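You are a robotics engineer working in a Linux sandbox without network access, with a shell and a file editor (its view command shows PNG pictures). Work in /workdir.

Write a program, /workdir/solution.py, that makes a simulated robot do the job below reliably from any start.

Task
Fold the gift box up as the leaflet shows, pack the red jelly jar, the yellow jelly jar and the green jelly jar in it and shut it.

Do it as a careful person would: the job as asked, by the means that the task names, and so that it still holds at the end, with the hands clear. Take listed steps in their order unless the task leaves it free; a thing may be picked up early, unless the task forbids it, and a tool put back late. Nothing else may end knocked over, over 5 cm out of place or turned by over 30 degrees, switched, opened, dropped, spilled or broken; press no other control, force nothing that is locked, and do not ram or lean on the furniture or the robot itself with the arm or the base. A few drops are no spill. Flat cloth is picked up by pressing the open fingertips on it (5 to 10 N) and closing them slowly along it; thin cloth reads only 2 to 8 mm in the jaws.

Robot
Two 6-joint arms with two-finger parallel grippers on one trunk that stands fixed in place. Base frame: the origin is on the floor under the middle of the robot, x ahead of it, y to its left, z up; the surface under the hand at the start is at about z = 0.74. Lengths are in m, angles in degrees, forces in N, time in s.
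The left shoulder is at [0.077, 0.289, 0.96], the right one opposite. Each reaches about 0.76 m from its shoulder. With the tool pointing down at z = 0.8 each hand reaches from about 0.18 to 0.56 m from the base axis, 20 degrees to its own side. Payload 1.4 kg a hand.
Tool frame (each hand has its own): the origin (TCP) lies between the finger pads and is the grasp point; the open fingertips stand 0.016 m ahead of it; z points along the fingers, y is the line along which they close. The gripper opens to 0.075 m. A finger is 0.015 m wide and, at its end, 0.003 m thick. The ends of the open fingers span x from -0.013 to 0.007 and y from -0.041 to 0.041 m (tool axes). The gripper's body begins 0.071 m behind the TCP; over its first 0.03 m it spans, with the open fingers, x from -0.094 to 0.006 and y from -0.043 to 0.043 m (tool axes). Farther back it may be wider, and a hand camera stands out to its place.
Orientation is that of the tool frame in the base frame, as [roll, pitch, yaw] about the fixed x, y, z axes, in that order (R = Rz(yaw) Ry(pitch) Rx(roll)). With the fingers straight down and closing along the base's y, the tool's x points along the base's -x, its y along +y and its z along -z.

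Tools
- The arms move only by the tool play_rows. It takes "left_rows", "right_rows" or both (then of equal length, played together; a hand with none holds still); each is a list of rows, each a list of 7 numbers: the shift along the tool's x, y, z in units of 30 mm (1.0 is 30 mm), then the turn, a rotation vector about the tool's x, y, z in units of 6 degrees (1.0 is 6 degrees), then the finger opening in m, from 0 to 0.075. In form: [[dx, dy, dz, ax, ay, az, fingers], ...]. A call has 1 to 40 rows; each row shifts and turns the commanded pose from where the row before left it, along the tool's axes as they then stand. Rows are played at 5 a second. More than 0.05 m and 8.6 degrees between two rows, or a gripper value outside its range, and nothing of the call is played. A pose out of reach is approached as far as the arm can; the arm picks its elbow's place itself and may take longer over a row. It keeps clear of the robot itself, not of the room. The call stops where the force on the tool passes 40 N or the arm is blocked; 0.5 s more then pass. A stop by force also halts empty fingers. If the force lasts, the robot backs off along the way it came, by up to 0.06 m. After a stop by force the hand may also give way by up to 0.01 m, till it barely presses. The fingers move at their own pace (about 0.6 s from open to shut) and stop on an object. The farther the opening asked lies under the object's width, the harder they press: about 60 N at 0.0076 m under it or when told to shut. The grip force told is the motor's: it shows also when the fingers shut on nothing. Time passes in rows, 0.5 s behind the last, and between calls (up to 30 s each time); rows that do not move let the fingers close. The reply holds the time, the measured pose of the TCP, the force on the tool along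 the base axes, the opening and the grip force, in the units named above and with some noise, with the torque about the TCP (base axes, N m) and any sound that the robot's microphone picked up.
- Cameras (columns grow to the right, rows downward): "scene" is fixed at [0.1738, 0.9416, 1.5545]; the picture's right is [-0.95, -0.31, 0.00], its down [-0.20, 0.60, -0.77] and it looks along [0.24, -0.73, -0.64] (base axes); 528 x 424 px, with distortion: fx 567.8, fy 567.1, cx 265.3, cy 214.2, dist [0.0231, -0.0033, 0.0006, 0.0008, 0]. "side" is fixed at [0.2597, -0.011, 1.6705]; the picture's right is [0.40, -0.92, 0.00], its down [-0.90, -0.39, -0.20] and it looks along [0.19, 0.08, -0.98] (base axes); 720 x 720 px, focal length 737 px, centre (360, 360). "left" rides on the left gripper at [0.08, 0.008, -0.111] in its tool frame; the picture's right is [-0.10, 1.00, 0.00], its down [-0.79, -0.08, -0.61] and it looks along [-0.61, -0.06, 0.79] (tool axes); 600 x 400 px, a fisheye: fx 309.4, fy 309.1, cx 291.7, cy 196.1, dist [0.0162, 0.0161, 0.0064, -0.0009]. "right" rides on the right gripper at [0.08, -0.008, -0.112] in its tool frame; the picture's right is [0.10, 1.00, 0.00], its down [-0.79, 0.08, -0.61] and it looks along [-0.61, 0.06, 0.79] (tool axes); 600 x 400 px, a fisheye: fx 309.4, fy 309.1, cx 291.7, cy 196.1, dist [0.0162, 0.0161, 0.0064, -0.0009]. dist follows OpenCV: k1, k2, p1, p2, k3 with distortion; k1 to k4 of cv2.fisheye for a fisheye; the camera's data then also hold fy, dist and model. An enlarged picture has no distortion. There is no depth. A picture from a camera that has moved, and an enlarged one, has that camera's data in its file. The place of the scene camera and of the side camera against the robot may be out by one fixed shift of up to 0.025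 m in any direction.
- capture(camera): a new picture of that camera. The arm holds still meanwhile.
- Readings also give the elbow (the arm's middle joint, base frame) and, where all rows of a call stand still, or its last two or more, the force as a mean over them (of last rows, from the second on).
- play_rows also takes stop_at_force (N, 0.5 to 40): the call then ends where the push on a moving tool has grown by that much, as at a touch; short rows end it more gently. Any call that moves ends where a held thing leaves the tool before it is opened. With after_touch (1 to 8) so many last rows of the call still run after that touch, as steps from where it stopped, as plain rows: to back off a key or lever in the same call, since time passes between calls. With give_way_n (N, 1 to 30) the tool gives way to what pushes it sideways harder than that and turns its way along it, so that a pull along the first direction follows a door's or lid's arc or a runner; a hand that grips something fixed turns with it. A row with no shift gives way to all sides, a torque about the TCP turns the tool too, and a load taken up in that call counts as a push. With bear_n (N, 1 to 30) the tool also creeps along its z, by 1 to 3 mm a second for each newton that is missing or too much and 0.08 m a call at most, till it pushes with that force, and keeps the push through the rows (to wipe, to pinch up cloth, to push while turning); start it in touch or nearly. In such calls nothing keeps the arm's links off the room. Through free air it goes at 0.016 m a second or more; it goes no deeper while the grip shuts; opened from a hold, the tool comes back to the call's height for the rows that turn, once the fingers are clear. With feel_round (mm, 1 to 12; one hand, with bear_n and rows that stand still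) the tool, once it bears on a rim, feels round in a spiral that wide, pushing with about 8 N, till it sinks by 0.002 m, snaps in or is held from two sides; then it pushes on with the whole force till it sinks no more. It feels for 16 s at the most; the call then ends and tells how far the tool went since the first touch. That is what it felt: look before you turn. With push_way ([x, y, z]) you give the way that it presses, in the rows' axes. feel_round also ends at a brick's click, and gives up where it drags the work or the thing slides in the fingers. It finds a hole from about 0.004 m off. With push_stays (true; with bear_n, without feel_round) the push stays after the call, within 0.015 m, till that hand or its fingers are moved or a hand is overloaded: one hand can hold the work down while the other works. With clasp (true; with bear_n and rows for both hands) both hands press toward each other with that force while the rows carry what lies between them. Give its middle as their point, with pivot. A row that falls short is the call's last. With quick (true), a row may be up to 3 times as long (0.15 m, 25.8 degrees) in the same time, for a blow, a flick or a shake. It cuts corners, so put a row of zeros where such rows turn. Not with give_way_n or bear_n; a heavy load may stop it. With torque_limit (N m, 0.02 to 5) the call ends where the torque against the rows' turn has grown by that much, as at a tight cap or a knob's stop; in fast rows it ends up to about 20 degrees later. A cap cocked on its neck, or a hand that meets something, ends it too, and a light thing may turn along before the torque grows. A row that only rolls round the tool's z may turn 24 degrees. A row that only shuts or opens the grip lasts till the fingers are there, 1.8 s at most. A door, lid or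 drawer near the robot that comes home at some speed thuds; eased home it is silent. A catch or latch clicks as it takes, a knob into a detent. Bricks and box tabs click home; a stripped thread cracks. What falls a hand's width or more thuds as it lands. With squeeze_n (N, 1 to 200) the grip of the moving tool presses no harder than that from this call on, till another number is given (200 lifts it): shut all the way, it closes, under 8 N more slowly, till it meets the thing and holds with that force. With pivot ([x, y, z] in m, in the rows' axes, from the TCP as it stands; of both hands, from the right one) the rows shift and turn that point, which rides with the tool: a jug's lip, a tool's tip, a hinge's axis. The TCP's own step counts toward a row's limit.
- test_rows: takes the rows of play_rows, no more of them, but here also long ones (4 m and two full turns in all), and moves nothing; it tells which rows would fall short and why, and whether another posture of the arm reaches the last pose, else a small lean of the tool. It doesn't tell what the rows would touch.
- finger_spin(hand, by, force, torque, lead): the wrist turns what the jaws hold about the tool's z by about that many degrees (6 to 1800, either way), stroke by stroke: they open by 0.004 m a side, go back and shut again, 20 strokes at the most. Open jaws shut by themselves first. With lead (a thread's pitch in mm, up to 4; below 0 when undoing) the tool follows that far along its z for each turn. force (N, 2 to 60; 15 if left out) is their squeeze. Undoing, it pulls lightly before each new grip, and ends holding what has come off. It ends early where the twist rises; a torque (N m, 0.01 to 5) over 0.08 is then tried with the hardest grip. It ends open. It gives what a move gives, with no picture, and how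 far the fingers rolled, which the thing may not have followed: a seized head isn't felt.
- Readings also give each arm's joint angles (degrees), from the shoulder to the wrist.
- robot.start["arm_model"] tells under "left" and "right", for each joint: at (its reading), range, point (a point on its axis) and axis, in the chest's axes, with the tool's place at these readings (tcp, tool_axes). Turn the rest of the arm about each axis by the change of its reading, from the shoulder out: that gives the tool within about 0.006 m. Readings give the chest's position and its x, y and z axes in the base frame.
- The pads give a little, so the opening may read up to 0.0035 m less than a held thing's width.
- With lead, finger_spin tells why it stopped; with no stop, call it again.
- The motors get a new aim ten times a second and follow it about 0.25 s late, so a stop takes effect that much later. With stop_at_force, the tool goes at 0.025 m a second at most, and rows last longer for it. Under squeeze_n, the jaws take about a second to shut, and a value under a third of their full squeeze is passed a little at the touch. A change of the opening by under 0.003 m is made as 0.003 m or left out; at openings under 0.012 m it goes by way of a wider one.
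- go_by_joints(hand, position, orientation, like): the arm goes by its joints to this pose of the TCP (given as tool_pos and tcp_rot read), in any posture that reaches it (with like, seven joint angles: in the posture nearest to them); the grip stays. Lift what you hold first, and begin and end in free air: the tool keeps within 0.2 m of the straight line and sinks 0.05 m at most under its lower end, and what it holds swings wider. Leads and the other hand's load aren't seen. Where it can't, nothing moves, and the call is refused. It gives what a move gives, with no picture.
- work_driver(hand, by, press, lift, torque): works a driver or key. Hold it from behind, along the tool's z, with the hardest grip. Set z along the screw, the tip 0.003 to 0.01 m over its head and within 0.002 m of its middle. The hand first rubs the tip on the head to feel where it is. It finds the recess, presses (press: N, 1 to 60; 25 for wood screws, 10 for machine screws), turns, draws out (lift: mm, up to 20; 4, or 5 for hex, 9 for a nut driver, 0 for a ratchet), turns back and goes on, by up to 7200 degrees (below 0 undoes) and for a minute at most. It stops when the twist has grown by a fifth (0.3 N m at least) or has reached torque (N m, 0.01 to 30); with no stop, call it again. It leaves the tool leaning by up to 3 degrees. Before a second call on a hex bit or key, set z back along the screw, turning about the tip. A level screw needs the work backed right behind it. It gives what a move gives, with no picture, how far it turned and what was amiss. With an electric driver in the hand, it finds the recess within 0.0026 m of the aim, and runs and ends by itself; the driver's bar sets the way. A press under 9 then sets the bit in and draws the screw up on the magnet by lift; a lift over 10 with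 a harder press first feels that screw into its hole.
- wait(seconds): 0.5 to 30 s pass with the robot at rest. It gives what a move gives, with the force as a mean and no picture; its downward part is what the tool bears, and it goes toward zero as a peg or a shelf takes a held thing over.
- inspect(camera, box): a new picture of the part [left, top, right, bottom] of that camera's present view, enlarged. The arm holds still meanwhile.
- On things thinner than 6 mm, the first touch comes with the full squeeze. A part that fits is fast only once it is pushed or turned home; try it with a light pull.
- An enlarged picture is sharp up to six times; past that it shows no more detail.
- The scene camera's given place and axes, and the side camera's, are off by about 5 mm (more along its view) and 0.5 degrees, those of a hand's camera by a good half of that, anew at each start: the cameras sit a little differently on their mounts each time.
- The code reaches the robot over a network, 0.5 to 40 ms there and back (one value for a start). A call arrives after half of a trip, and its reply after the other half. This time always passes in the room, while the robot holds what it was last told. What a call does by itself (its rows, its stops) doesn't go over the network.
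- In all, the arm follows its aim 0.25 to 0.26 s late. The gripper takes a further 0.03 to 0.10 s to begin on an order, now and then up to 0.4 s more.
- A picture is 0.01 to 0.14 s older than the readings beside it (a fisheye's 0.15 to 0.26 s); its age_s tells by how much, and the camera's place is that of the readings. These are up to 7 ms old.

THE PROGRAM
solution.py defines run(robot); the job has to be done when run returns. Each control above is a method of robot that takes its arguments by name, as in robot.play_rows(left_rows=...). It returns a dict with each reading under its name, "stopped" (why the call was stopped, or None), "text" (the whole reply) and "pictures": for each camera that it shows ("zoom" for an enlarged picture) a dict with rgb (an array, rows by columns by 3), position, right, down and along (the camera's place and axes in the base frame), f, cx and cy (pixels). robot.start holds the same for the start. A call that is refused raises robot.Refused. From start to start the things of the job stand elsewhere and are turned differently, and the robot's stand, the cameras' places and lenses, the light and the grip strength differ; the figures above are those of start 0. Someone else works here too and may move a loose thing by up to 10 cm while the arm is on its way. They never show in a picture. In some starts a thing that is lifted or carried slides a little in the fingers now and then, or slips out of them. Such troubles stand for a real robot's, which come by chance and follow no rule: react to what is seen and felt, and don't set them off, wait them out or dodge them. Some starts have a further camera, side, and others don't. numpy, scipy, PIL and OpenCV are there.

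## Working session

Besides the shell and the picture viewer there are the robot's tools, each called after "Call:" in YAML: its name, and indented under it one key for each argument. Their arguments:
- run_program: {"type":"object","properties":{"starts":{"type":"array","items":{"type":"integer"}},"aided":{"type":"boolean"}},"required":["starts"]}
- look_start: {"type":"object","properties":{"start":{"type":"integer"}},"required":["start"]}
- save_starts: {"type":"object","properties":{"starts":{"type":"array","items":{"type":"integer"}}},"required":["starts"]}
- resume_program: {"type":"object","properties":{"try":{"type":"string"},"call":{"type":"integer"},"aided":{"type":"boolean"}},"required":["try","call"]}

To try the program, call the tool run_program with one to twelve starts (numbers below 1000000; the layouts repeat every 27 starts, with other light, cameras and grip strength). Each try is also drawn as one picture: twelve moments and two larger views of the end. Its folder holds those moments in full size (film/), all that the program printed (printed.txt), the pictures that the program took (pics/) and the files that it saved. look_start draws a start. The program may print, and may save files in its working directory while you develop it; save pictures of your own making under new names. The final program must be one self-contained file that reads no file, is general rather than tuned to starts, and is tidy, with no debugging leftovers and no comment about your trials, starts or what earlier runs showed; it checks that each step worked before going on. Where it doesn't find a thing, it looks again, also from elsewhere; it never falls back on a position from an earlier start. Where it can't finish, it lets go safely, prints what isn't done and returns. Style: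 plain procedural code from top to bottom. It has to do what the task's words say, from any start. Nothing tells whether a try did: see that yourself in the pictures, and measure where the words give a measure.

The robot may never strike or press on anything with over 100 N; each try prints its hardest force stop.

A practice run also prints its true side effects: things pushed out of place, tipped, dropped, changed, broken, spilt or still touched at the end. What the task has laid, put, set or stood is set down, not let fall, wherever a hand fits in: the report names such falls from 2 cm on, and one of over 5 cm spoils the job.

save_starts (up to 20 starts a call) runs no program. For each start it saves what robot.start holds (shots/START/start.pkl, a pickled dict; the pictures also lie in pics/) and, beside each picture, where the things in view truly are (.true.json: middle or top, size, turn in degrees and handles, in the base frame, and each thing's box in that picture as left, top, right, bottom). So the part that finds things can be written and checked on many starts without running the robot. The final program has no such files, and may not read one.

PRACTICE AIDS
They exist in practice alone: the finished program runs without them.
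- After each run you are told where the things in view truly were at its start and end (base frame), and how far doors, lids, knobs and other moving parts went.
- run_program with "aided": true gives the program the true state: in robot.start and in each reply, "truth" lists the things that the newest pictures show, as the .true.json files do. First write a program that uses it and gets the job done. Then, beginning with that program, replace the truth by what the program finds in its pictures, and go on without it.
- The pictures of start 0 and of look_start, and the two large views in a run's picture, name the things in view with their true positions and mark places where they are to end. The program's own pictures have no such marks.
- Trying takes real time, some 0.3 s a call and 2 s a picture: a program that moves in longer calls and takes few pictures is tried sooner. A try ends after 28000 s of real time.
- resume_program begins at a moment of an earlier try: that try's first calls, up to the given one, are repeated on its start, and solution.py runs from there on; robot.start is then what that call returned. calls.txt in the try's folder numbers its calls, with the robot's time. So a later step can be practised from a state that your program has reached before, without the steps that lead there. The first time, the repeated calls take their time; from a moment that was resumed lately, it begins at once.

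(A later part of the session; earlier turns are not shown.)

View /tmp/s.jpg

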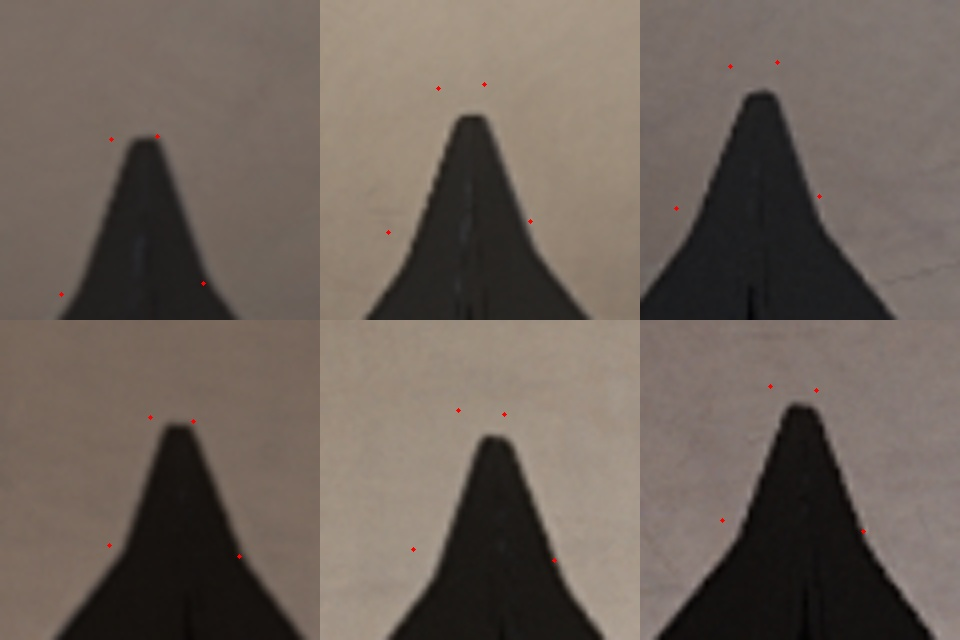

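```bash
cd /workdir; ls; ls dev; wc -l dev/*.py; ls runs | tail -20
```

```text
dev
m1.py
m2.py
pics
runs
shots
solution.py
start0
all.py
cam.py
e1.py
e2.py
e3.py
e4.py
e5.py
e6.py
e7.py
e8.py
e9.py
edge0.py
geo.py
kin.py
lib0.py
lib1.py
mk.sh
plan.py
sheet.py
    1 dev/all.py
   22 dev/cam.py
   22 dev/e1.py
   25 dev/e2.py
   20 dev/e3.py
   12 dev/e4.py
   25 dev/e5.py
   38 dev/e6.py
   16 dev/e7.py
   19 dev/e8.py
   22 dev/e9.py
   53 dev/edge0.py
   72 dev/geo.py
   51 dev/kin.py
   76 dev/lib0.py
   55 dev/lib1.py
   87 dev/plan.py
   14 dev/sheet.py
  630 total
007_start19
008_start7
009_start19
010_start19
011_start20
012_start20
013_start19
014_start19
015_start1
016_start1
017_start1
018_start19
019_start19
020_start19
021_start19
022_start19
023_start19
024_start19
024_start5
024_start7
```

```bash
cd /workdir/dev; cat lib0.py kin.py cam.py geo.py lib1.py
```

```text
import numpy as np, pickle, time, os, cv2
from scipy.spatial.transform import Rotation as Ro
np.set_printoptions(precision=4,suppress=True,linewidth=170)
DOWN=np.diag([-1,1,-1.])
def rot(ax,deg): return Ro.from_euler(ax,deg,degrees=True).as_matrix()
def rotv(v,deg): return Ro.from_rotvec(np.array(v,float)/np.linalg.norm(v)*np.radians(deg)).as_matrix()
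class S: pass
G=S()
def pose(h,r=None):
    r=r or G.r
    return np.array(r[h+'_tool_pos']), Ro.from_euler('xyz',r[h+'_tcp_rot'],degrees=True).as_matrix()
def init(robot,cmd=None):
    G.robot=robot; G.r=robot.start
    G.cmd={h:list(pose(h))+[G.r[h+'_opening']] for h in ('left','right')}
    if cmd: G.cmd.update(cmd)
    G.n=0
def play(paths,**kw):
    """paths: hand -> list of (p,R,g), one for each row"""
    n=max(len(v) for v in paths.values())
    for a in range(0,n,40):
        args={}
        for h,v in paths.items():
            v=v+[v[-1]]*(n-len(v))
            p,R,g=G.cmd[h]; rows=[]
            for p2,R2,g2 in v[a:a+40]:
                rows.append([float(x) for x in list(R.T@(p2-p)/0.03)+list(np.degrees(Ro.from_matrix(R.T@R2).as_rotvec())/6)+[min(0.075,max(0,g2))]])
                p,R,g=p2,R2,g2
            G.cmd[h]=[p,R,g]; args[h+'_rows']=rows
        G.r=G.robot.play_rows(**args,**kw)
        extra=[l for l in G.r['text'].split('\n') if not any(l.startswith(k) for k in ('left_','right_','clock','chest','left joints','right joints'))]
        if extra: print('   !',extra)
        if 'out of reach' in G.r['text'] and not getattr(G,'lax',0): raise SystemExit('clamped')
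        if G.r['stopped']:
            print('STOPPED',G.r['stopped'])
            for h in paths: G.cmd[h]=list(pose(h))+[G.cmd[h][2]]
            return False
    return True
def line(h,wps,step=0.02,turn=6):
    p,R,g=G.cmd[h]; out=[]
    for w in wps:
        p2=np.array(w[0],float) if w[0] is not None else p; R2=w[1] if len(w)>1 and w[1] is not None else R; g2=w[2] if len(w)>2 and w[2] is not None else g
        rv=Ro.from_matrix(R.T@R2).as_rotvec()
        n=max(1,int(np.ceil(max(np.linalg.norm(p2-p)/step,np.degrees(np.linalg.norm(rv))/turn))))
        for i in range(1,n+1): out.append((p+(p2-p)*i/n,R@Ro.from_rotvec(rv*i/n).as_matrix(),g2))
        p,R,g=p2,R2,g2
    return out
def go(h,p=None,R=None,g=None,step=0.03,turn=8,**kw): return play({h:line(h,[(p,R,g)],step,turn)},**kw)
def by(h,d,step=0.01,**kw): return go(h,G.cmd[h][0]+np.array(d),step=step,**kw)
def st(h,tag=''):
    p,R=pose(h); c=G.cmd[h]
    print(tag,h[0],'p',np.round(p*1000,1),'err',np.round((p-c[0])*1000,1),'rot',np.round(np.degrees(Ro.from_matrix(R@c[1].T).as_rotvec()),1),'F',G.r[h+'_ft_force'],'open',G.r[h+'_opening'])
def zoom(cam,P,half,name=None):
    c=G.cams[cam] if hasattr(G,'cams') else G.robot.start['pictures'][cam]
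    d=np.array(P)-c['position']; z=d@c['along']
    u=c['cx']+c['f']*(d@c['right'])/z; v=c['cy']+c['f']*(d@c['down'])/z
    h=half*c['f']/z; H,W=c['rgb'].shape[:2]
    r=G.robot.inspect(camera=cam,box=[int(np.clip(a,0,m)) for a,m in ((u-h,W),(v-h,H),(u+h,W),(v+h,H))])
    if name: 
        G.n+=1; cv2.imwrite(f'v{G.n:02d}_{name}.jpg',r['pictures']['zoom']['rgb'][...,::-1])
    return r
def things(r):
    t=r['truth']
    if isinstance(t,dict): t=t['things']
    return {x['name'].replace('gift box ',''):x for x in t}
def angles(r):
    t=things(r)
    s=' '.join(''.join(w[0] for w in k.split()).upper()+'=%.0f'%v['now'] for k,v in sorted(t.items()) if 'now' in v)
    if 'gift box' in t: s+=' box %s %s tilt %s'%(t['gift box']['centre'],t['gift box']['yaw'],t['gift box'].get('tilt'))
    return s
LOG=[]
_play=play
def play(paths,**kw):
    ok=_play(paths,**kw)
    LOG.append(({h:[np.copy(x) for x in G.cmd[h]] for h in G.cmd},{k:v for k,v in G.r.items() if k not in('pictures','text')}))
    return ok
def savelog(): pickle.dump((G.robot.start.get('arm_model'),{k:v for k,v in G.robot.start.items() if k not in('pictures','text')},LOG),open('log.pkl','wb'))

# ---------------------------------------------------------------- kinematics
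LIVE = [0, 1, 3, 4, 5, 6]


def rodrigues(a, t):
    K = np.array([[0, -a[2], a[1]], [a[2], 0, -a[0]], [-a[1], a[0], 0]])
    return np.eye(3) + np.sin(t) * K + (1 - np.cos(t)) * K @ K


def arm_of(start, hand):
    m = start["arm_model"][hand]
    C, o = np.array(start["chest axes"]).T, np.array(start["chest position"])
    axis = np.array(m["axis"])[LIVE] @ C.T
    U, _, V = np.linalg.svd(C @ np.array(m["tool_axes"]).T)
    return dict(at=np.radians(m["at"])[LIVE], range=np.radians(m["range"])[LIVE],
                point=np.array(m["point"])[LIVE] @ C.T + o,
                axis=axis / np.linalg.norm(axis, axis=1)[:, None],
                tcp=C @ m["tcp"] + o, R=U @ V)


def fk(arm, q):
    """Tool place, tool axes, joint points and joint axes at the joint angles q."""
    R, t = np.eye(3), np.zeros(3)
    points, axes = [], []
    for p, a, d in zip(arm["point"], arm["axis"], q - arm["at"]):
        points.append(R @ p + t)
        axes.append(R @ a)
        Q = rodrigues(a, d)
        t = t + R @ (p - Q @ p)
        R = R @ Q
    return R @ arm["tcp"] + t, R @ arm["R"], np.array(points), np.array(axes)


def jacobian(p, points, axes):
    return np.vstack([np.cross(axes, p - points).T, axes.T])


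def ik(arm, p, R, q):
    """Joint angles for a tool pose, from the guess q, and how far they miss it (m)."""
    q = np.array(q, float)
    for _ in range(40):
        p1, R1, points, axes = fk(arm, q)
        e = np.r_[p - p1, 0.2 * Ro.from_matrix(R @ R1.T).as_rotvec()]
        if np.linalg.norm(e) < 2e-5:
            break
        J = jacobian(p1, points, axes)
        J[3:] *= 0.2
        step = np.linalg.solve(J.T @ J + 1e-5 * np.eye(6), J.T @ e)
        q = np.clip(q + step * min(1, 0.4 / np.abs(step).max()), *arm["range"].T)
    return q, np.linalg.norm(e)

# ---------------------------------------------------------------- cameras
def project(cam, P):
    """Pixels of the points P (..., 3), and their depth."""
    d = np.asarray(P) - cam["position"]
    x, y, z = d @ cam["right"], d @ cam["down"], d @ cam["along"]
    model = cam.get("model")
    if model == "fisheye":
        r = np.hypot(x, y) + 1e-12
        t = np.arctan2(r, z)
        k = cam["dist"]
        s = t * (1 + t**2 * (k[0] + t**2 * (k[1] + t**2 * (k[2] + t**2 * k[3])))) / r
        x, y = x * s, y * s
    else:
        x, y = x / np.maximum(z, 1e-3), y / np.maximum(z, 1e-3)
        if model == "radial":
            k = cam["dist"]
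            r2 = np.minimum(x * x + y * y, 1.5)
            s = 1 + r2 * (k[0] + r2 * (k[1] + r2 * k[4]))
            x, y = (x * s + 2 * k[2] * x * y + k[3] * (r2 + 2 * x * x),
                    y * s + 2 * k[3] * x * y + k[2] * (r2 + 2 * y * y))
    return np.stack([cam["cx"] + cam["f"] * x, cam["cy"] + cam.get("fy", cam["f"]) * y], -1), z

# ---------------------------------------------------------------- the blank (mm; x along the walls, y toward the lid)
EAR = [(88.5, 53), (131.4, 53), (135.4, 56.6), (135.4, 91), (110.5, 105.5), (88.5, 107)]
WING = [(82.6, 110.8), (91, 111.8), (99.3, 115.2), (107.6, 120.8), (115.7, 128.4), (124, 139.7),
        (132.4, 152), (132.4, 185.3), (82.6, 203)]
TUCK = [(79.3, 208.7), (79.3, 239), (77.3, 248.5), (73, 254), (66.7, 258.3), (58, 260.2)]
# name: (parent, a point of the crease, its axis, outline)
PANELS = {
    "base": (None, None, None, [(-90.8, -51), (90.8, -51), (90.8, 51), (-90.8, 51)]),
    "front": ("base", (0, -51), (-1, 0), [(-88.8, -108.3), (88.8, -108.3), (88.8, -51), (-88.8, -51)]),
    "back": ("base", (0, 51), (1, 0), [(-88.8, 51), (88.8, 51), (88.8, 109.1), (-88.8, 109.1)]),
    "lid": ("back", (0, 109.1), (1, 0), [(-83, 109.1), (83, 109.1), (83, 208.7), (-83, 208.7)]),
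    "tuck": ("lid", (0, 208.7), (1, 0), TUCK + [(-x, y) for x, y in TUCK[::-1]]),
}
for s, n in ((1, "R"), (-1, "L")):
    for name, parent, x0, outline in (
            ("fear", "front", 88.5, [(x, -y) for x, y in EAR]), ("bear", "back", 88.5, EAR),
            ("wing", "lid", 82.6, WING),
            ("outer", "base", 90.8, [(90.8, -51.8), (148.8, -51.8), (148.8, 51.8), (90.8, 51.8)]),
            ("top", "outer" + n, 148.8, [(148.8, -48.6), (153.7, -48.4), (153.7, 48.4), (148.8, 48.6)]),
            ("inner", "top" + n, 153.7, [(153.7, -48.4), (210.3, -45.5), (210.3, 45.5), (153.7, 48.4)])):
        PANELS[name + n] = (parent, (s * x0, 0), (0, -s), [(s * x, y) for x, y in outline])
MID = 0.8


def frames(angles):
    """For each panel (R, t): where a point (x, y, height over the mid-plane) of the flat blank goes."""
    out = {}
    for name, (parent, point, axis, _) in PANELS.items():
        if parent is None:
            out[name] = np.eye(3), np.array([0, 0, MID])
            continue
        R, t = out[parent]
        Q = rodrigues(np.array([*axis, 0.0]), np.radians(angles.get(name, 0)))
        p = np.array([*point, 0.0])
        out[name] = R @ Q, t + R @ (p - Q @ p)
    return out


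def fill(outline, step=5.0):
    o = np.array(outline, float)
    rim = [a + (b - a) * t for a, b in zip(o, np.roll(o, -1, 0))
           for t in np.arange(0, 1, 1 / np.ceil(np.linalg.norm(b - a) / (0.6 * step)))]
    inside = [(x, y) for x in np.arange(o[:, 0].min(), o[:, 0].max(), step)
              for y in np.arange(o[:, 1].min(), o[:, 1].max(), step)
              if cv2.pointPolygonTest(o.astype("f"), (float(x), float(y)), True) > step / 2]
    P = np.array(rim + inside)
    return np.c_[P, np.zeros(len(P))]


FILL = {name: fill(p[3]) for name, p in PANELS.items()}


def hand_parts(hand, g):
    """Convex parts of a gripper as corner lists (mm, tool frame)."""
    def ring(z, x0, x1, y0, y1):
        return [(x, y, z) for x in (x0, x1) for y in (y0, y1)]
    parts = {}
    for s in (1, -1):
        def finger(z, x0, y0, y1):
            return ring(z, x0, 6.5, s * (g * 500 + y0), s * (g * 500 + y1))
        parts["tip%+d" % s] = finger(16, -6, 0, 2.7) + finger(-12, -33, 0.5, 7)
        parts["mid%+d" % s] = finger(-12, -33, 0.5, 7) + finger(-42, -62, 2, 20)
        parts["root%+d" % s] = finger(-42, -62, 2, 20) + finger(-54, -95, 3, 27) + finger(-68, -95, 3, 28)
    w = max(46, g * 500 + 30)
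    parts["plate"] = ring(-66, -97, 7, -w, w) + ring(-90, -97, 7, -46, 46)
    parts["motor"] = [(-45 + 30 * np.cos(a), 30 * np.sin(a), z) for a in np.arange(8) * np.pi / 4 for z in (-90, -205)]
    parts["block"] = ring(-90, -95, -70, -17, 17) + ring(-111, -95, -70, -17, 17)
    y = 8 if hand == "left" else -8
    parts["stick"] = ring(-107, -16, 80, y - 6, y + 6) + ring(-122, -16, 80, y - 6, y + 6)
    parts["camera"] = ring(-106, 72, 105, y - 13, y + 13) + ring(-140, 72, 105, y - 13, y + 13)
    return {k: np.array(v, float) for k, v in parts.items()}

KP=np.array([360,380,330,16,15,14.])
TIP=np.array([0,0,0.016])
def setup(robot,cmd=None):
    init(robot,cmd)
    s=robot.start if 'arm_model' in robot.start else pickle.load(open('/workdir/shots/19/start.pkl','rb'))
    G.arm={h:arm_of(s,h) for h in G.cmd}
    G.off={h:np.zeros(3) for h in G.cmd}
def joints(h): return np.radians(G.r[h+'_joint angles'])[LIVE]
def aim(h,P,R,g=0.0,F=(0,0,0),pt=TIP):
    """command that puts tool point pt at P with the tool pushing on the world with F"""
    arm=G.arm[h]; P=np.array(P)+G.off[h]; p=P-R@pt
    q,miss=ik(arm,p,R,joints(h))
    if miss>1e-3: print('UNREACHABLE',h,P,miss,np.degrees(q))
    p1,R1,pts,ax=fk(arm,q)
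    dq=jacobian(P,pts,ax)[:3].T@np.array(F,float)/KP
    p2,R2,_,_=fk(arm,q+dq)
    return (p+p2-p1,R2@R1.T@R,g)
def tippos(h,pt=TIP):
    p,R=pose(h); return p+R@pt-G.off[h]
def touch(h,P,R,g=0.0,pt=TIP,zs=0.74):
    """press at P with 6 N, learn the z offset"""
    P=np.array(P)
    go(h,*aim(h,P+[0,0,0.012],R,g,pt=pt),step=0.015)
    z=0.012
    while z>-0.02:
        z-=0.003
        go(h,*aim(h,P+[0,0,z],R,g,pt=pt),step=0.005)
        if G.r[h+'_ft_force'][2]>4.5: break
    d=tippos(h,pt)[2]-zs+0.0001*G.r[h+'_ft_force'][2]
    G.off[h][2]+=d
    print('touch',h,'off',G.off[h],G.r[h+'_ft_force'])
def lean(az,tilt,spin=0):
    """tool pointing down, its tip swung by tilt toward azimuth az; spin: azimuth of the tool's -x before tilting"""
    a=np.radians(az)
    return rotv([np.sin(a),-np.cos(a),0],tilt)@rot('z',spin)@DOWN
B=S()
def upd(t):
    if 'gift box' in t: b=t['gift box']; B.c=np.array(b['centre']); B.c[2]=0.74; B.R=rot('z',b['yaw'])
    B.ang={**getattr(B,'ang',{}),**{k:v['now'] for k,v in t.items() if 'now' in v}}
def W(x,y,z=0): return B.c+B.R@np.array([x,y,z])/1000
def Wi(P): return np.round(B.R.T@(P-B.c)*1000,1)
def A(tag,pic=None,at=(0,0,20),half=0.2,cam='side'):
    r=zoom(cam,W(*at),half,pic); t=things(r); print('>>',tag,' '.join(w for w in angles(r).split() if not w.endswith(('=0','=-0')))); upd(t); return t
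def feel(h,P,R,g,pt,zs):
    """height error of tool point pt"""
    P=np.array(P); z=0.010
    go(h,*aim(h,P+[0,0,z],R,g,pt=pt),step=0.015)
    while z>-0.02:
        z-=0.003
        go(h,*aim(h,P+[0,0,z],R,g,pt=pt),step=0.005)
        if G.r[h+'_ft_force'][2]>4.5: break
    d=tippos(h,pt)[2]-zs
    go(h,*aim(h,P+[0,0,0.012],R,g,pt=pt),step=0.015)
    return d
```

```bash
cd /workdir/dev; cat edge0.py plan.py all.py mk.sh sheet.py e8.py e9.py e6.py
```

```text
def rim_samples(step=5.0):
    """cut edges of the flat blank: points and inward normals"""
    out=[]
    polys={n:np.array(p[3],'f') for n,p in PANELS.items()}
    for n,o in polys.items():
        m=o.mean(0)
        for a,b in zip(o,np.roll(o,-1,0)):
            L=np.linalg.norm(b-a); t=(b-a)/L; nn=np.array([-t[1],t[0]]); nn*=np.sign(nn@(m-a))
            k=max(1,int(L/step))
            for u in (np.arange(k)+.5)/k:
                p=a+(b-a)*u; q=p-nn*4
                if any(cv2.pointPolygonTest(v,(float(q[0]),float(q[1])),False)>=0 for v in polys.values()): continue
                if abs(p[0])<14 and p[1]<-100 or abs(p[1])<12 and abs(p[0])>205: continue
                out.append(np.r_[p,t,nn])
    return np.array(out)
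RIM=rim_samples()
def moved(cam,x):
    Q=Ro.from_rotvec(x[3:6]).as_matrix()
    return {**cam,'position':cam['position']+x[:3],**{k:Q@cam[k] for k in('right','down','along')}}
def feat(rgb):
    f=cv2.GaussianBlur(rgb.astype('f'),(0,0),0.8)+4
    l=np.log(f)
    return np.dstack([l[...,0]-0.5*l[...,1]-0.5*l[...,2],l.mean(2)])
def fit_cam(cam,c,Rb):
    F=feat(cam['rgb']); H,Wd=F.shape[:2]
    X=lambda p,z=1.2: c+np.c_[p,np.full(len(p),z)]@Rb.T/1000
    P=X(RIM[:,:2]); x=np.zeros(6); prior=np.diag(1/np.array([.01]*3+[.05]*3)**2)
    for L,sigs in ((24,(12,8,5,3)),(8,(3,2,1.2)),(4,(1.2,.8,.8))):
        cm=moved(cam,x); u,z=project(cm,P); t=project(cm,X(RIM[:,:2]+RIM[:,2:4]))[0]-u; t/=np.linalg.norm(t,axis=1)[:,None]
        n=np.c_[-t[:,1],t[:,0]]; n*=np.sign(((project(cm,X(RIM[:,:2]+RIM[:,4:6]))[0]-u)*n).sum(1))[:,None]
        s=np.arange(-L-2,L+2.1,0.5)
        U=(u[:,None]+n[:,None]*s[None,:,None]).astype('f')
        prof=sum(cv2.remap(F,U+(t*k).astype('f')[:,None],None,cv2.INTER_LINEAR,borderMode=cv2.BORDER_REPLICATE) for k in(-2,0,2))/3
        sc=np.clip((prof[:,6:,0]-prof[:,:-6,0])/0.08,0,2)*(np.abs(prof[:,6:,1]-prof[:,:-6,1])<0.7); s=s[3:-3]
        ok=(u[:,0]>4)&(u[:,0]<Wd-4)&(u[:,1]>4)&(u[:,1]<H-4)&(z>0.03)
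        if cam.get('model')=='fisheye': ok&=~((u[:,1]>150)&(np.abs(u[:,0]-295)<20+(u[:,1]-150)*0.7))
        J=np.stack([((project(moved(cam,x+e*1e-4),P)[0]-u)*n).sum(1)/1e-4 for e in np.eye(6)],1)[ok]; sc=sc[ok]**3
        dx=np.zeros(6)
        for sg in sigs:
            for _ in range(4):
                d=J@dx; w=sc*np.exp(-.5*((s-d[:,None])/sg)**2); m=(w@s)/(w.sum(1)+1e-9); ww=w.sum(1)/(w.sum(1)+1.0)
                Hs=J.T@(J*ww[:,None])/sg**2/4
                dx=np.linalg.solve(Hs+prior,J.T@(ww*m)/sg**2/4-prior@x)
        x=x+dx
    return x,Hs,ww.sum(),np.sqrt((ww*(m-J@dx)**2).sum()/ww.sum())
def true_pose(st0):
    t=things(st0); b=t['gift box']; c=np.array(b['centre']); c[2]=0.74
    from scipy.optimize import least_squares
    L={'front wall':(0,-51),'back wall':(0,51),'left outer wall':(-90.8,0),'right outer wall':(90.8,0),'left inner wall':(-153.7,0),'right inner wall':(153.7,0),'left wall top':(-148.8,0),'right wall top':(148.8,0),'lid':(0,109.1),'tuck flap':(0,208.7)}
    ks=[k for k in L if k in t]
    f=lambda x: np.r_[np.concatenate([x[:2]+rot('z',x[2])[:2,:2]@L[k]/1000-t[k]['pivot'][:2] for k in ks]),x[:2]-c[:2]]
    x=least_squares(f,[*c[:2],b['yaw']]).x
    return np.r_[x[:2],0.74],rot('z',x[2])

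from scipy.spatial import ConvexHull
import functools
@functools.lru_cache(None)
def hulls(hand,g):
    return {k:(v,np.unique(np.round(ConvexHull(v).equations,5),axis=0)) for k,v in hand_parts(hand,g).items()}
def link_balls(arm,q):
    p,R,pts,ax=fk(arm,q); B=[]
    def cap(a,b,r):
        n=int(np.linalg.norm(b-a)/0.02)+2
        B.extend([np.r_[a+(b-a)*t,r] for t in np.linspace(0,1,n)])
    cap(pts[1],pts[2],0.04); cap(pts[2],pts[3],0.04)
    cap(pts[3]-0.02*ax[3],pts[3]+0.02*ax[3],0.04)
    c=pts[4]-ax[4]*0.0; cap(pts[3],c,0.036)
    cap(c,c-ax[4]*0.04,0.035)
    return np.array(B)
@functools.lru_cache(None)
def hand_cloud(hand,g):
    out=[]
    for k,(v,_) in hulls(hand,g).items():
        for s in ConvexHull(v).simplices:
            a,b,c=v[s]; n=int(max(np.linalg.norm(a-b),np.linalg.norm(a-c),np.linalg.norm(c-b))/12)+1
            out+= [a+(b-a)*i/n+(c-a)*j/n for i in range(n+1) for j in range(n+1-i)]
    out=np.array(out); _,i=np.unique(np.round(out/6),axis=0,return_index=True)
    return np.vstack([out[i]]+[v for v,_ in hulls(hand,g).values()])
def sd(hand,g,p,R,P):
    """least signed distance (mm) of world points P to each part"""
    L=(P-p)@R*1000
    return {k:(L@e[:,:3].T+e[:,3]).max(1).min() for k,(v,e) in hulls(hand,g).items()}
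def check(hands,box,ang,jars=(),show=True,tag='',near=8):
    """hands: hand -> (tcp,R,g); box=(c,Rb)"""
    c,Rb=box; Fm=frames(ang); msg=[]; balls={}; clouds={}
    for h,(p,R,g) in hands.items():
        g=round(g,3); arm=G.arm[h]
        q,miss=ik(arm,p,R,G.q.get(h,arm['at']) if hasattr(G,'q') else arm['at'])
        m=np.degrees(np.minimum(q-arm['range'][:,0],arm['range'][:,1]-q))
        msg.append('%s q%s%s'%(h[0],np.round(np.degrees(q)).astype(int).tolist(),' MISS %.0f'%(miss*1000) if miss>1e-3 else ' lim%.0f'%m.min() if m.min()<12 else ''))
        balls[h]=link_balls(arm,q); clouds[h]=p+hand_cloud(h,g)/1000@R.T
        low={k:(p+v/1000@R.T)[:,2].min()*1000-740 for k,(v,_) in hulls(h,g).items()}
        msg+=['%s/table %.0f'%(k,d) for k,d in low.items() if d<near and not k.startswith('tip')]
        Pb=np.vstack([np.c_[clouds[h],np.zeros(len(clouds[h]))],balls[h][8:]]); db=(np.maximum(Pb[:,0]-0.15,Pb[:,2]-0.895)-Pb[:,3]).min()*1000
        if db<near: msg.append('BODY %.0f'%db)
        for n,(Q,t) in Fm.items():
            P=c+(FILL[n]@Q.T+t)@Rb.T/1000
            d=sd(h,g,p,R,P); k=min(d,key=d.get)
            if d[k]<near: msg.append('%s/%s %.0f'%(k,n,d[k]))
            b=(np.linalg.norm(P[:,None]-balls[h][:,:3],axis=2)-balls[h][:,3]).min()*1000
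            if b<near: msg.append('arm/%s %.0f'%(n,b))
    if len(hands)==2:
        ds=[]
        for a,b in (('left','right'),('right','left')):
            p,R,g=hands[a]
            ds.append(min(sd(a,round(g,3),p,R,clouds[b]).values()))
            ds.append((np.linalg.norm(clouds[a][:,None]-balls[b][:,:3],axis=2)-balls[b][:,3]).min()*1000)
        ds.append((np.linalg.norm(balls['left'][:,None,:3]-balls['right'][:,:3],axis=2)-balls['right'][:,3]-balls['left'][:,None,3]).min()*1000)
        msg.append('ARMS %.0f'%min(ds))
    if show: print(tag,' | '.join(msg))
    return balls
def draw(hands,box,ang,views=((0,90),(0,0),(-90,0),(-30,30)),size=450,span=0.5,tag='',jars=()):
    c,Rb=box; Fm=frames(ang); faces=[]
    for n,(Q,t) in Fm.items():
        o=np.c_[np.array(PANELS[n][3],float),np.zeros(len(PANELS[n][3]))]
        m=o.mean(0)
        for a,b in zip(o,np.roll(o,-1,0)):
            faces.append((c+(np.array([a,b,m])@Q.T+t)@Rb.T/1000,(110,160,210),1))
    balls=[]
    for h,(p,R,g) in hands.items():
        for k,(v,e) in hulls(h,round(g,3)).items():
            for s in ConvexHull(v).simplices: faces.append((p+v[s]/1000@R.T,(200,120,90) if h=='left' else (90,180,90),0))
        q,_=ik(G.arm[h],p,R,G.arm[h]['at']); balls+=list(link_balls(G.arm[h],q))
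    ims=[]
    for az,el in views:
        a,e=np.radians([az,el]); f=np.array([np.cos(a)*np.cos(e),np.sin(a)*np.cos(e),-np.sin(e)]); r=np.array([np.sin(a),-np.cos(a),0]); d=np.cross(f,r)
        im=np.full((size,size,3),255,np.uint8); o=c+[0,0,0.08]
        px=lambda P:np.round(np.stack([(P-o)@r,(P-o)@d],-1)*size/span+size/2).astype(np.int32)
        if el==0: cv2.line(im,(0,int(px(c)[1])),(size,int(px(c)[1])),(0,0,0))
        items=[(P.mean(0)@f,P,col,k) for P,col,k in faces]+[(b[:3]@f,b,(190,190,190),2) for b in balls]
        for z,P,col,k in sorted(items,key=lambda t:-t[0]):
            if k==2: cv2.circle(im,tuple(map(int,px(P[:3]))),int(P[3]*size/span),col,1); continue
            n=np.cross(P[1]-P[0],P[2]-P[0]); n/=np.linalg.norm(n)+1e-12
            cv2.fillConvexPoly(im,px(P),tuple(float(x)*(0.55+0.45*abs(n@(f+0.5*d+0.3*r))/1.16) for x in col))
            if k: cv2.line(im,*[tuple(map(int,u)) for u in px(P[:2])],(0,0,120))
        cv2.putText(im,tag,(3,14),0,0.5,(0,0,255)); ims.append(im)
    return np.hstack(ims)
def offline(s=19):
    st=pickle.load(open(f'/workdir/shots/{s}/start.pkl','rb')); G.arm={h:arm_of(st,h) for h in('left','right')}; G.r=st; G.off={h:np.zeros(3) for h in G.arm}
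def at(P,R,g=0.0,pt=None): return (np.array(P)-R@(TIP if pt is None else pt),R,g)
for f in ['lib0','kin','cam','geo','lib1','plan']: exec(open('/workdir/dev/%s.py'%f).read())
#!/bin/bash
cd /workdir/dev; cat "$@" > ../solution.py
import sys,glob,cv2,numpy as np,os
d=sorted(glob.glob('/workdir/runs/*'),key=os.path.getmtime)[-1] if len(sys.argv)<2 or sys.argv[1]=='-' else glob.glob('/workdir/runs/'+sys.argv[1]+'*')[0]
fs=sorted(glob.glob(d+'/v*.jpg'))
if len(sys.argv)>2 and sys.argv[2]!='-': fs=eval('[fs[i] for i in np.r_[%s] if i<len(fs)]'%sys.argv[2])
n=len(fs); cols=int(sys.argv[3]) if len(sys.argv)>3 else (2 if n<=4 else 3 if n<=9 else 4)
w=min(700,1400//cols); ims=[]
for f in fs:
    im=cv2.imread(f); s=w/max(im.shape[:2]); im=cv2.resize(im,None,fx=s,fy=s,interpolation=cv2.INTER_AREA)
    im=(255*(np.clip(im/max(60,np.percentile(im,99.5)),0,1))**0.8).astype(np.uint8)
    cv2.putText(im,os.path.basename(f)[1:-4],(4,16),0,0.55,(0,255,255),1); ims.append(im)
h=max(i.shape[0] for i in ims); rows=(n+cols-1)//cols
o=np.zeros((rows*h,cols*w,3),np.uint8)
for k,im in enumerate(ims): o[k//cols*h:k//cols*h+im.shape[0],k%cols*w:k%cols*w+im.shape[1]]=im
cv2.imwrite('/tmp/s.jpg',o); print(d,n)
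def run(robot):
    setup(robot); upd(things(robot.start))
    for h,s,sq,P0,top,stp in (('left',-1,6,14,30,7.5),('right',1,12,25,30,7.5)):
        R0=B.R@rot('z',90)@DOWN     # tool y = -x_b
        ax=-s*B.R[:,1]; g=0.075
        pin=np.array([0,s*(g/2+0.001),0.016]); pout=pin*[1,-1,1]; Y=-25
        roll=lambda a: rotv(ax,a)@R0
        go(h,*aim(h,W(s*180,Y,40),R0,g))
        di=feel(h,W(s*141,Y,2),roll(8),g,pin,0.7416); do=feel(h,W(s*218,Y,0),roll(-8),g,pout,0.74)
        e=np.degrees((do-di)/0.077); print('di,do',di,do,'roll err',e)
        G.off[h][2]+=di
        go(h,*aim(h,W(s*141,Y,6),roll(e-1.3),g,pt=pin),step=0.005)
        go(h,*aim(h,W(s*180,Y,0.8),roll(e-1.3),g,F=(0,0,-2*P0)),step=0.003); st(h); print(G.r[h+'_wrist_torque'])
        play({h:[G.cmd[h][:2]+[0.055]]*8},squeeze_n=sq); st(h); print(G.r[h+'_gripper_force'])
        gg=G.r[h+'_opening']; pin=np.array([0,s*(gg/2+0.001),0.016]); P=tippos(h,pin); print(Wi(P)); P[2]=0.7416
        play({h:[aim(h,P,roll(e+a),0.055,F=(0,0,-P0),pt=pin) for a in np.arange(0,top+0.1,stp)]}); st(h)
        for k in range(3): A('roll %d'%top,None,(s*180,Y,10),0.09,'scene'); robot.wait(seconds=2)
        play({h:[G.cmd[h][:2]+[0.075]]*4})
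        by(h,[0,0,0.12]); A('rel',None,(s*180,Y,10),0.09,'scene')
def run(robot):
    setup(robot); upd(things(robot.start)); G.lax=1
    out=[]; rng=np.random.default_rng(1)
    home={'left':np.array([0.28,0.42,1.0]),'right':np.array([0.28,-0.42,1.0])}
    play({h:line(h,[(home[h],DOWN,0.0)],0.04,8) for h in home})
    out.append(('scene',None,robot.capture(camera='scene'))); out.append(('side',None,robot.capture(camera='side')))
    for h,s in (('left',1),('right',-1)):
        n=0
        while n<16:
            R=lean(rng.uniform(-180,180) if n%2 else -s*rng.uniform(0,100),rng.uniform(0,50),-s*rng.uniform(-40,110))
            cam=np.array([0.08,0,-0.111]); look=R@[-0.45,0,0.89]
            T=W(rng.uniform(-100,100),rng.uniform(-60,100))
            p=T-look*rng.uniform(0.22,0.34)-R@cam
            q,miss=ik(G.arm[h],p,R,G.arm[h]['at'])
            if miss>1e-4 or p[2]<0.83 or look[2]>-0.6 or (np.minimum(q-G.arm[h]['range'][:,0],G.arm[h]['range'][:,1]-q)).min()<0.15 or min((p+R@cam)[0],(p-0.22*R[:,2])[0])<0.22: continue
            try: G.r=robot.go_by_joints(**{'hand':h,'position':p.tolist(),'orientation':Ro.from_matrix(R).as_euler('xyz',degrees=True).tolist(),'like':np.insert(np.degrees(q),2,0).tolist()})
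            except robot.Refused as e: print(e); continue
            G.cmd[h]=[p,R,0.0]; robot.wait(seconds=0.5)
            r=robot.capture(camera=h); out.append((h,n,r)); n+=1
            if n<3: print(r['text'][:600])
        G.r=robot.go_by_joints(hand=h,position=home[h].tolist(),orientation=[180,0,180])
    pickle.dump((robot.start,out),open('cal.pkl','wb'))
def run(robot):
    setup(robot)
    B=S()
    def upd(t):
        b=t['gift box']; B.c=np.array(b['centre']); B.c[2]=0.74; B.R=rot('z',b['yaw'])
    upd(things(robot.start))
    W=lambda x,y,z=0: B.c+B.R@np.array([x,y,z])/1000
    def A(tag,pic=None):
        r=zoom('side',W(0,-50,20),0.15,pic); t=things(r); print(tag,[w for w in angles(r).split() if not w.endswith(('=0','=-0'))],t.get('front wall',{}).get('now')); upd(t); return t
    Rh=lean(90,40,0)
    Rr=lean(0,25,-85)
    play({'right':line('right',[aim('right',W(20,-20,40),Rh)]),'left':line('left',[aim('left',W(-80,-190,60),Rr)])})
    touch('right',W(20,-20,2),Rh,zs=0.742)
    go('right',*aim('right',W(20,-20,2),Rh,F=(0,0,-5)),step=0.005)
    go('right',*aim('right',W(20,-98,2),Rh,F=(0,0,-5)),step=0.005)
    A('slid')
    go('right',*aim('right',tippos('right'),Rh,F=(0,0,-15)),step=0.005); st('right')
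    go('left',*aim('left',W(-70,-130,40),Rr),step=0.01)
    go('left',*aim('left',W(-70,-120,-20),Rr),step=0.01)
    go('left',*aim('left',W(-70,-92,-20),Rr),step=0.005)
    def arc(a,r=36,off=6,f=3):
        a=np.radians(a)
        return aim('left',W(-70,-51-r*np.cos(a)-off*np.sin(a),1+r*np.sin(a)-off*np.cos(a)),Rr,F=B.R@[0,f*np.sin(a),f*np.cos(a)])
    play({'left':[arc(a) for a in np.arange(-15,71,5)]}); A('at','at')
    go('left',*arc(10,50),step=0.005); A('rel')
    go('right',*aim('right',W(20,-20,20),Rh),step=0.01)
    Rh=lean(100,45,0)
    go('right',*aim('right',W(75,25,20),Rh),step=0.01)
    go('right',*aim('right',W(75,25,2),Rh,F=(0,0,-3)),step=0.005)
    go('right',*aim('right',W(75,25,2),Rh,F=(0,0,-20)),step=0.005)
    prev=20
    for top in (75,90,105,120,135,150,165,180):
        play({'left':line('left',[arc(prev,44,3)],step=0.008)+[arc(a,44,3) for a in np.arange(prev,top+1,5)]+[arc(top,44,3)]*4}); st('left')
        A('at %d'%top,'at%d'%top)
        play({'left':[arc(a,44,3,0) for a in np.arange(top,top-71,-5) if a>15]}); prev=max(20,top-70)
        A('rel %d'%top)
    robot.wait(seconds=20); A('rel+20')
    savelog()
```

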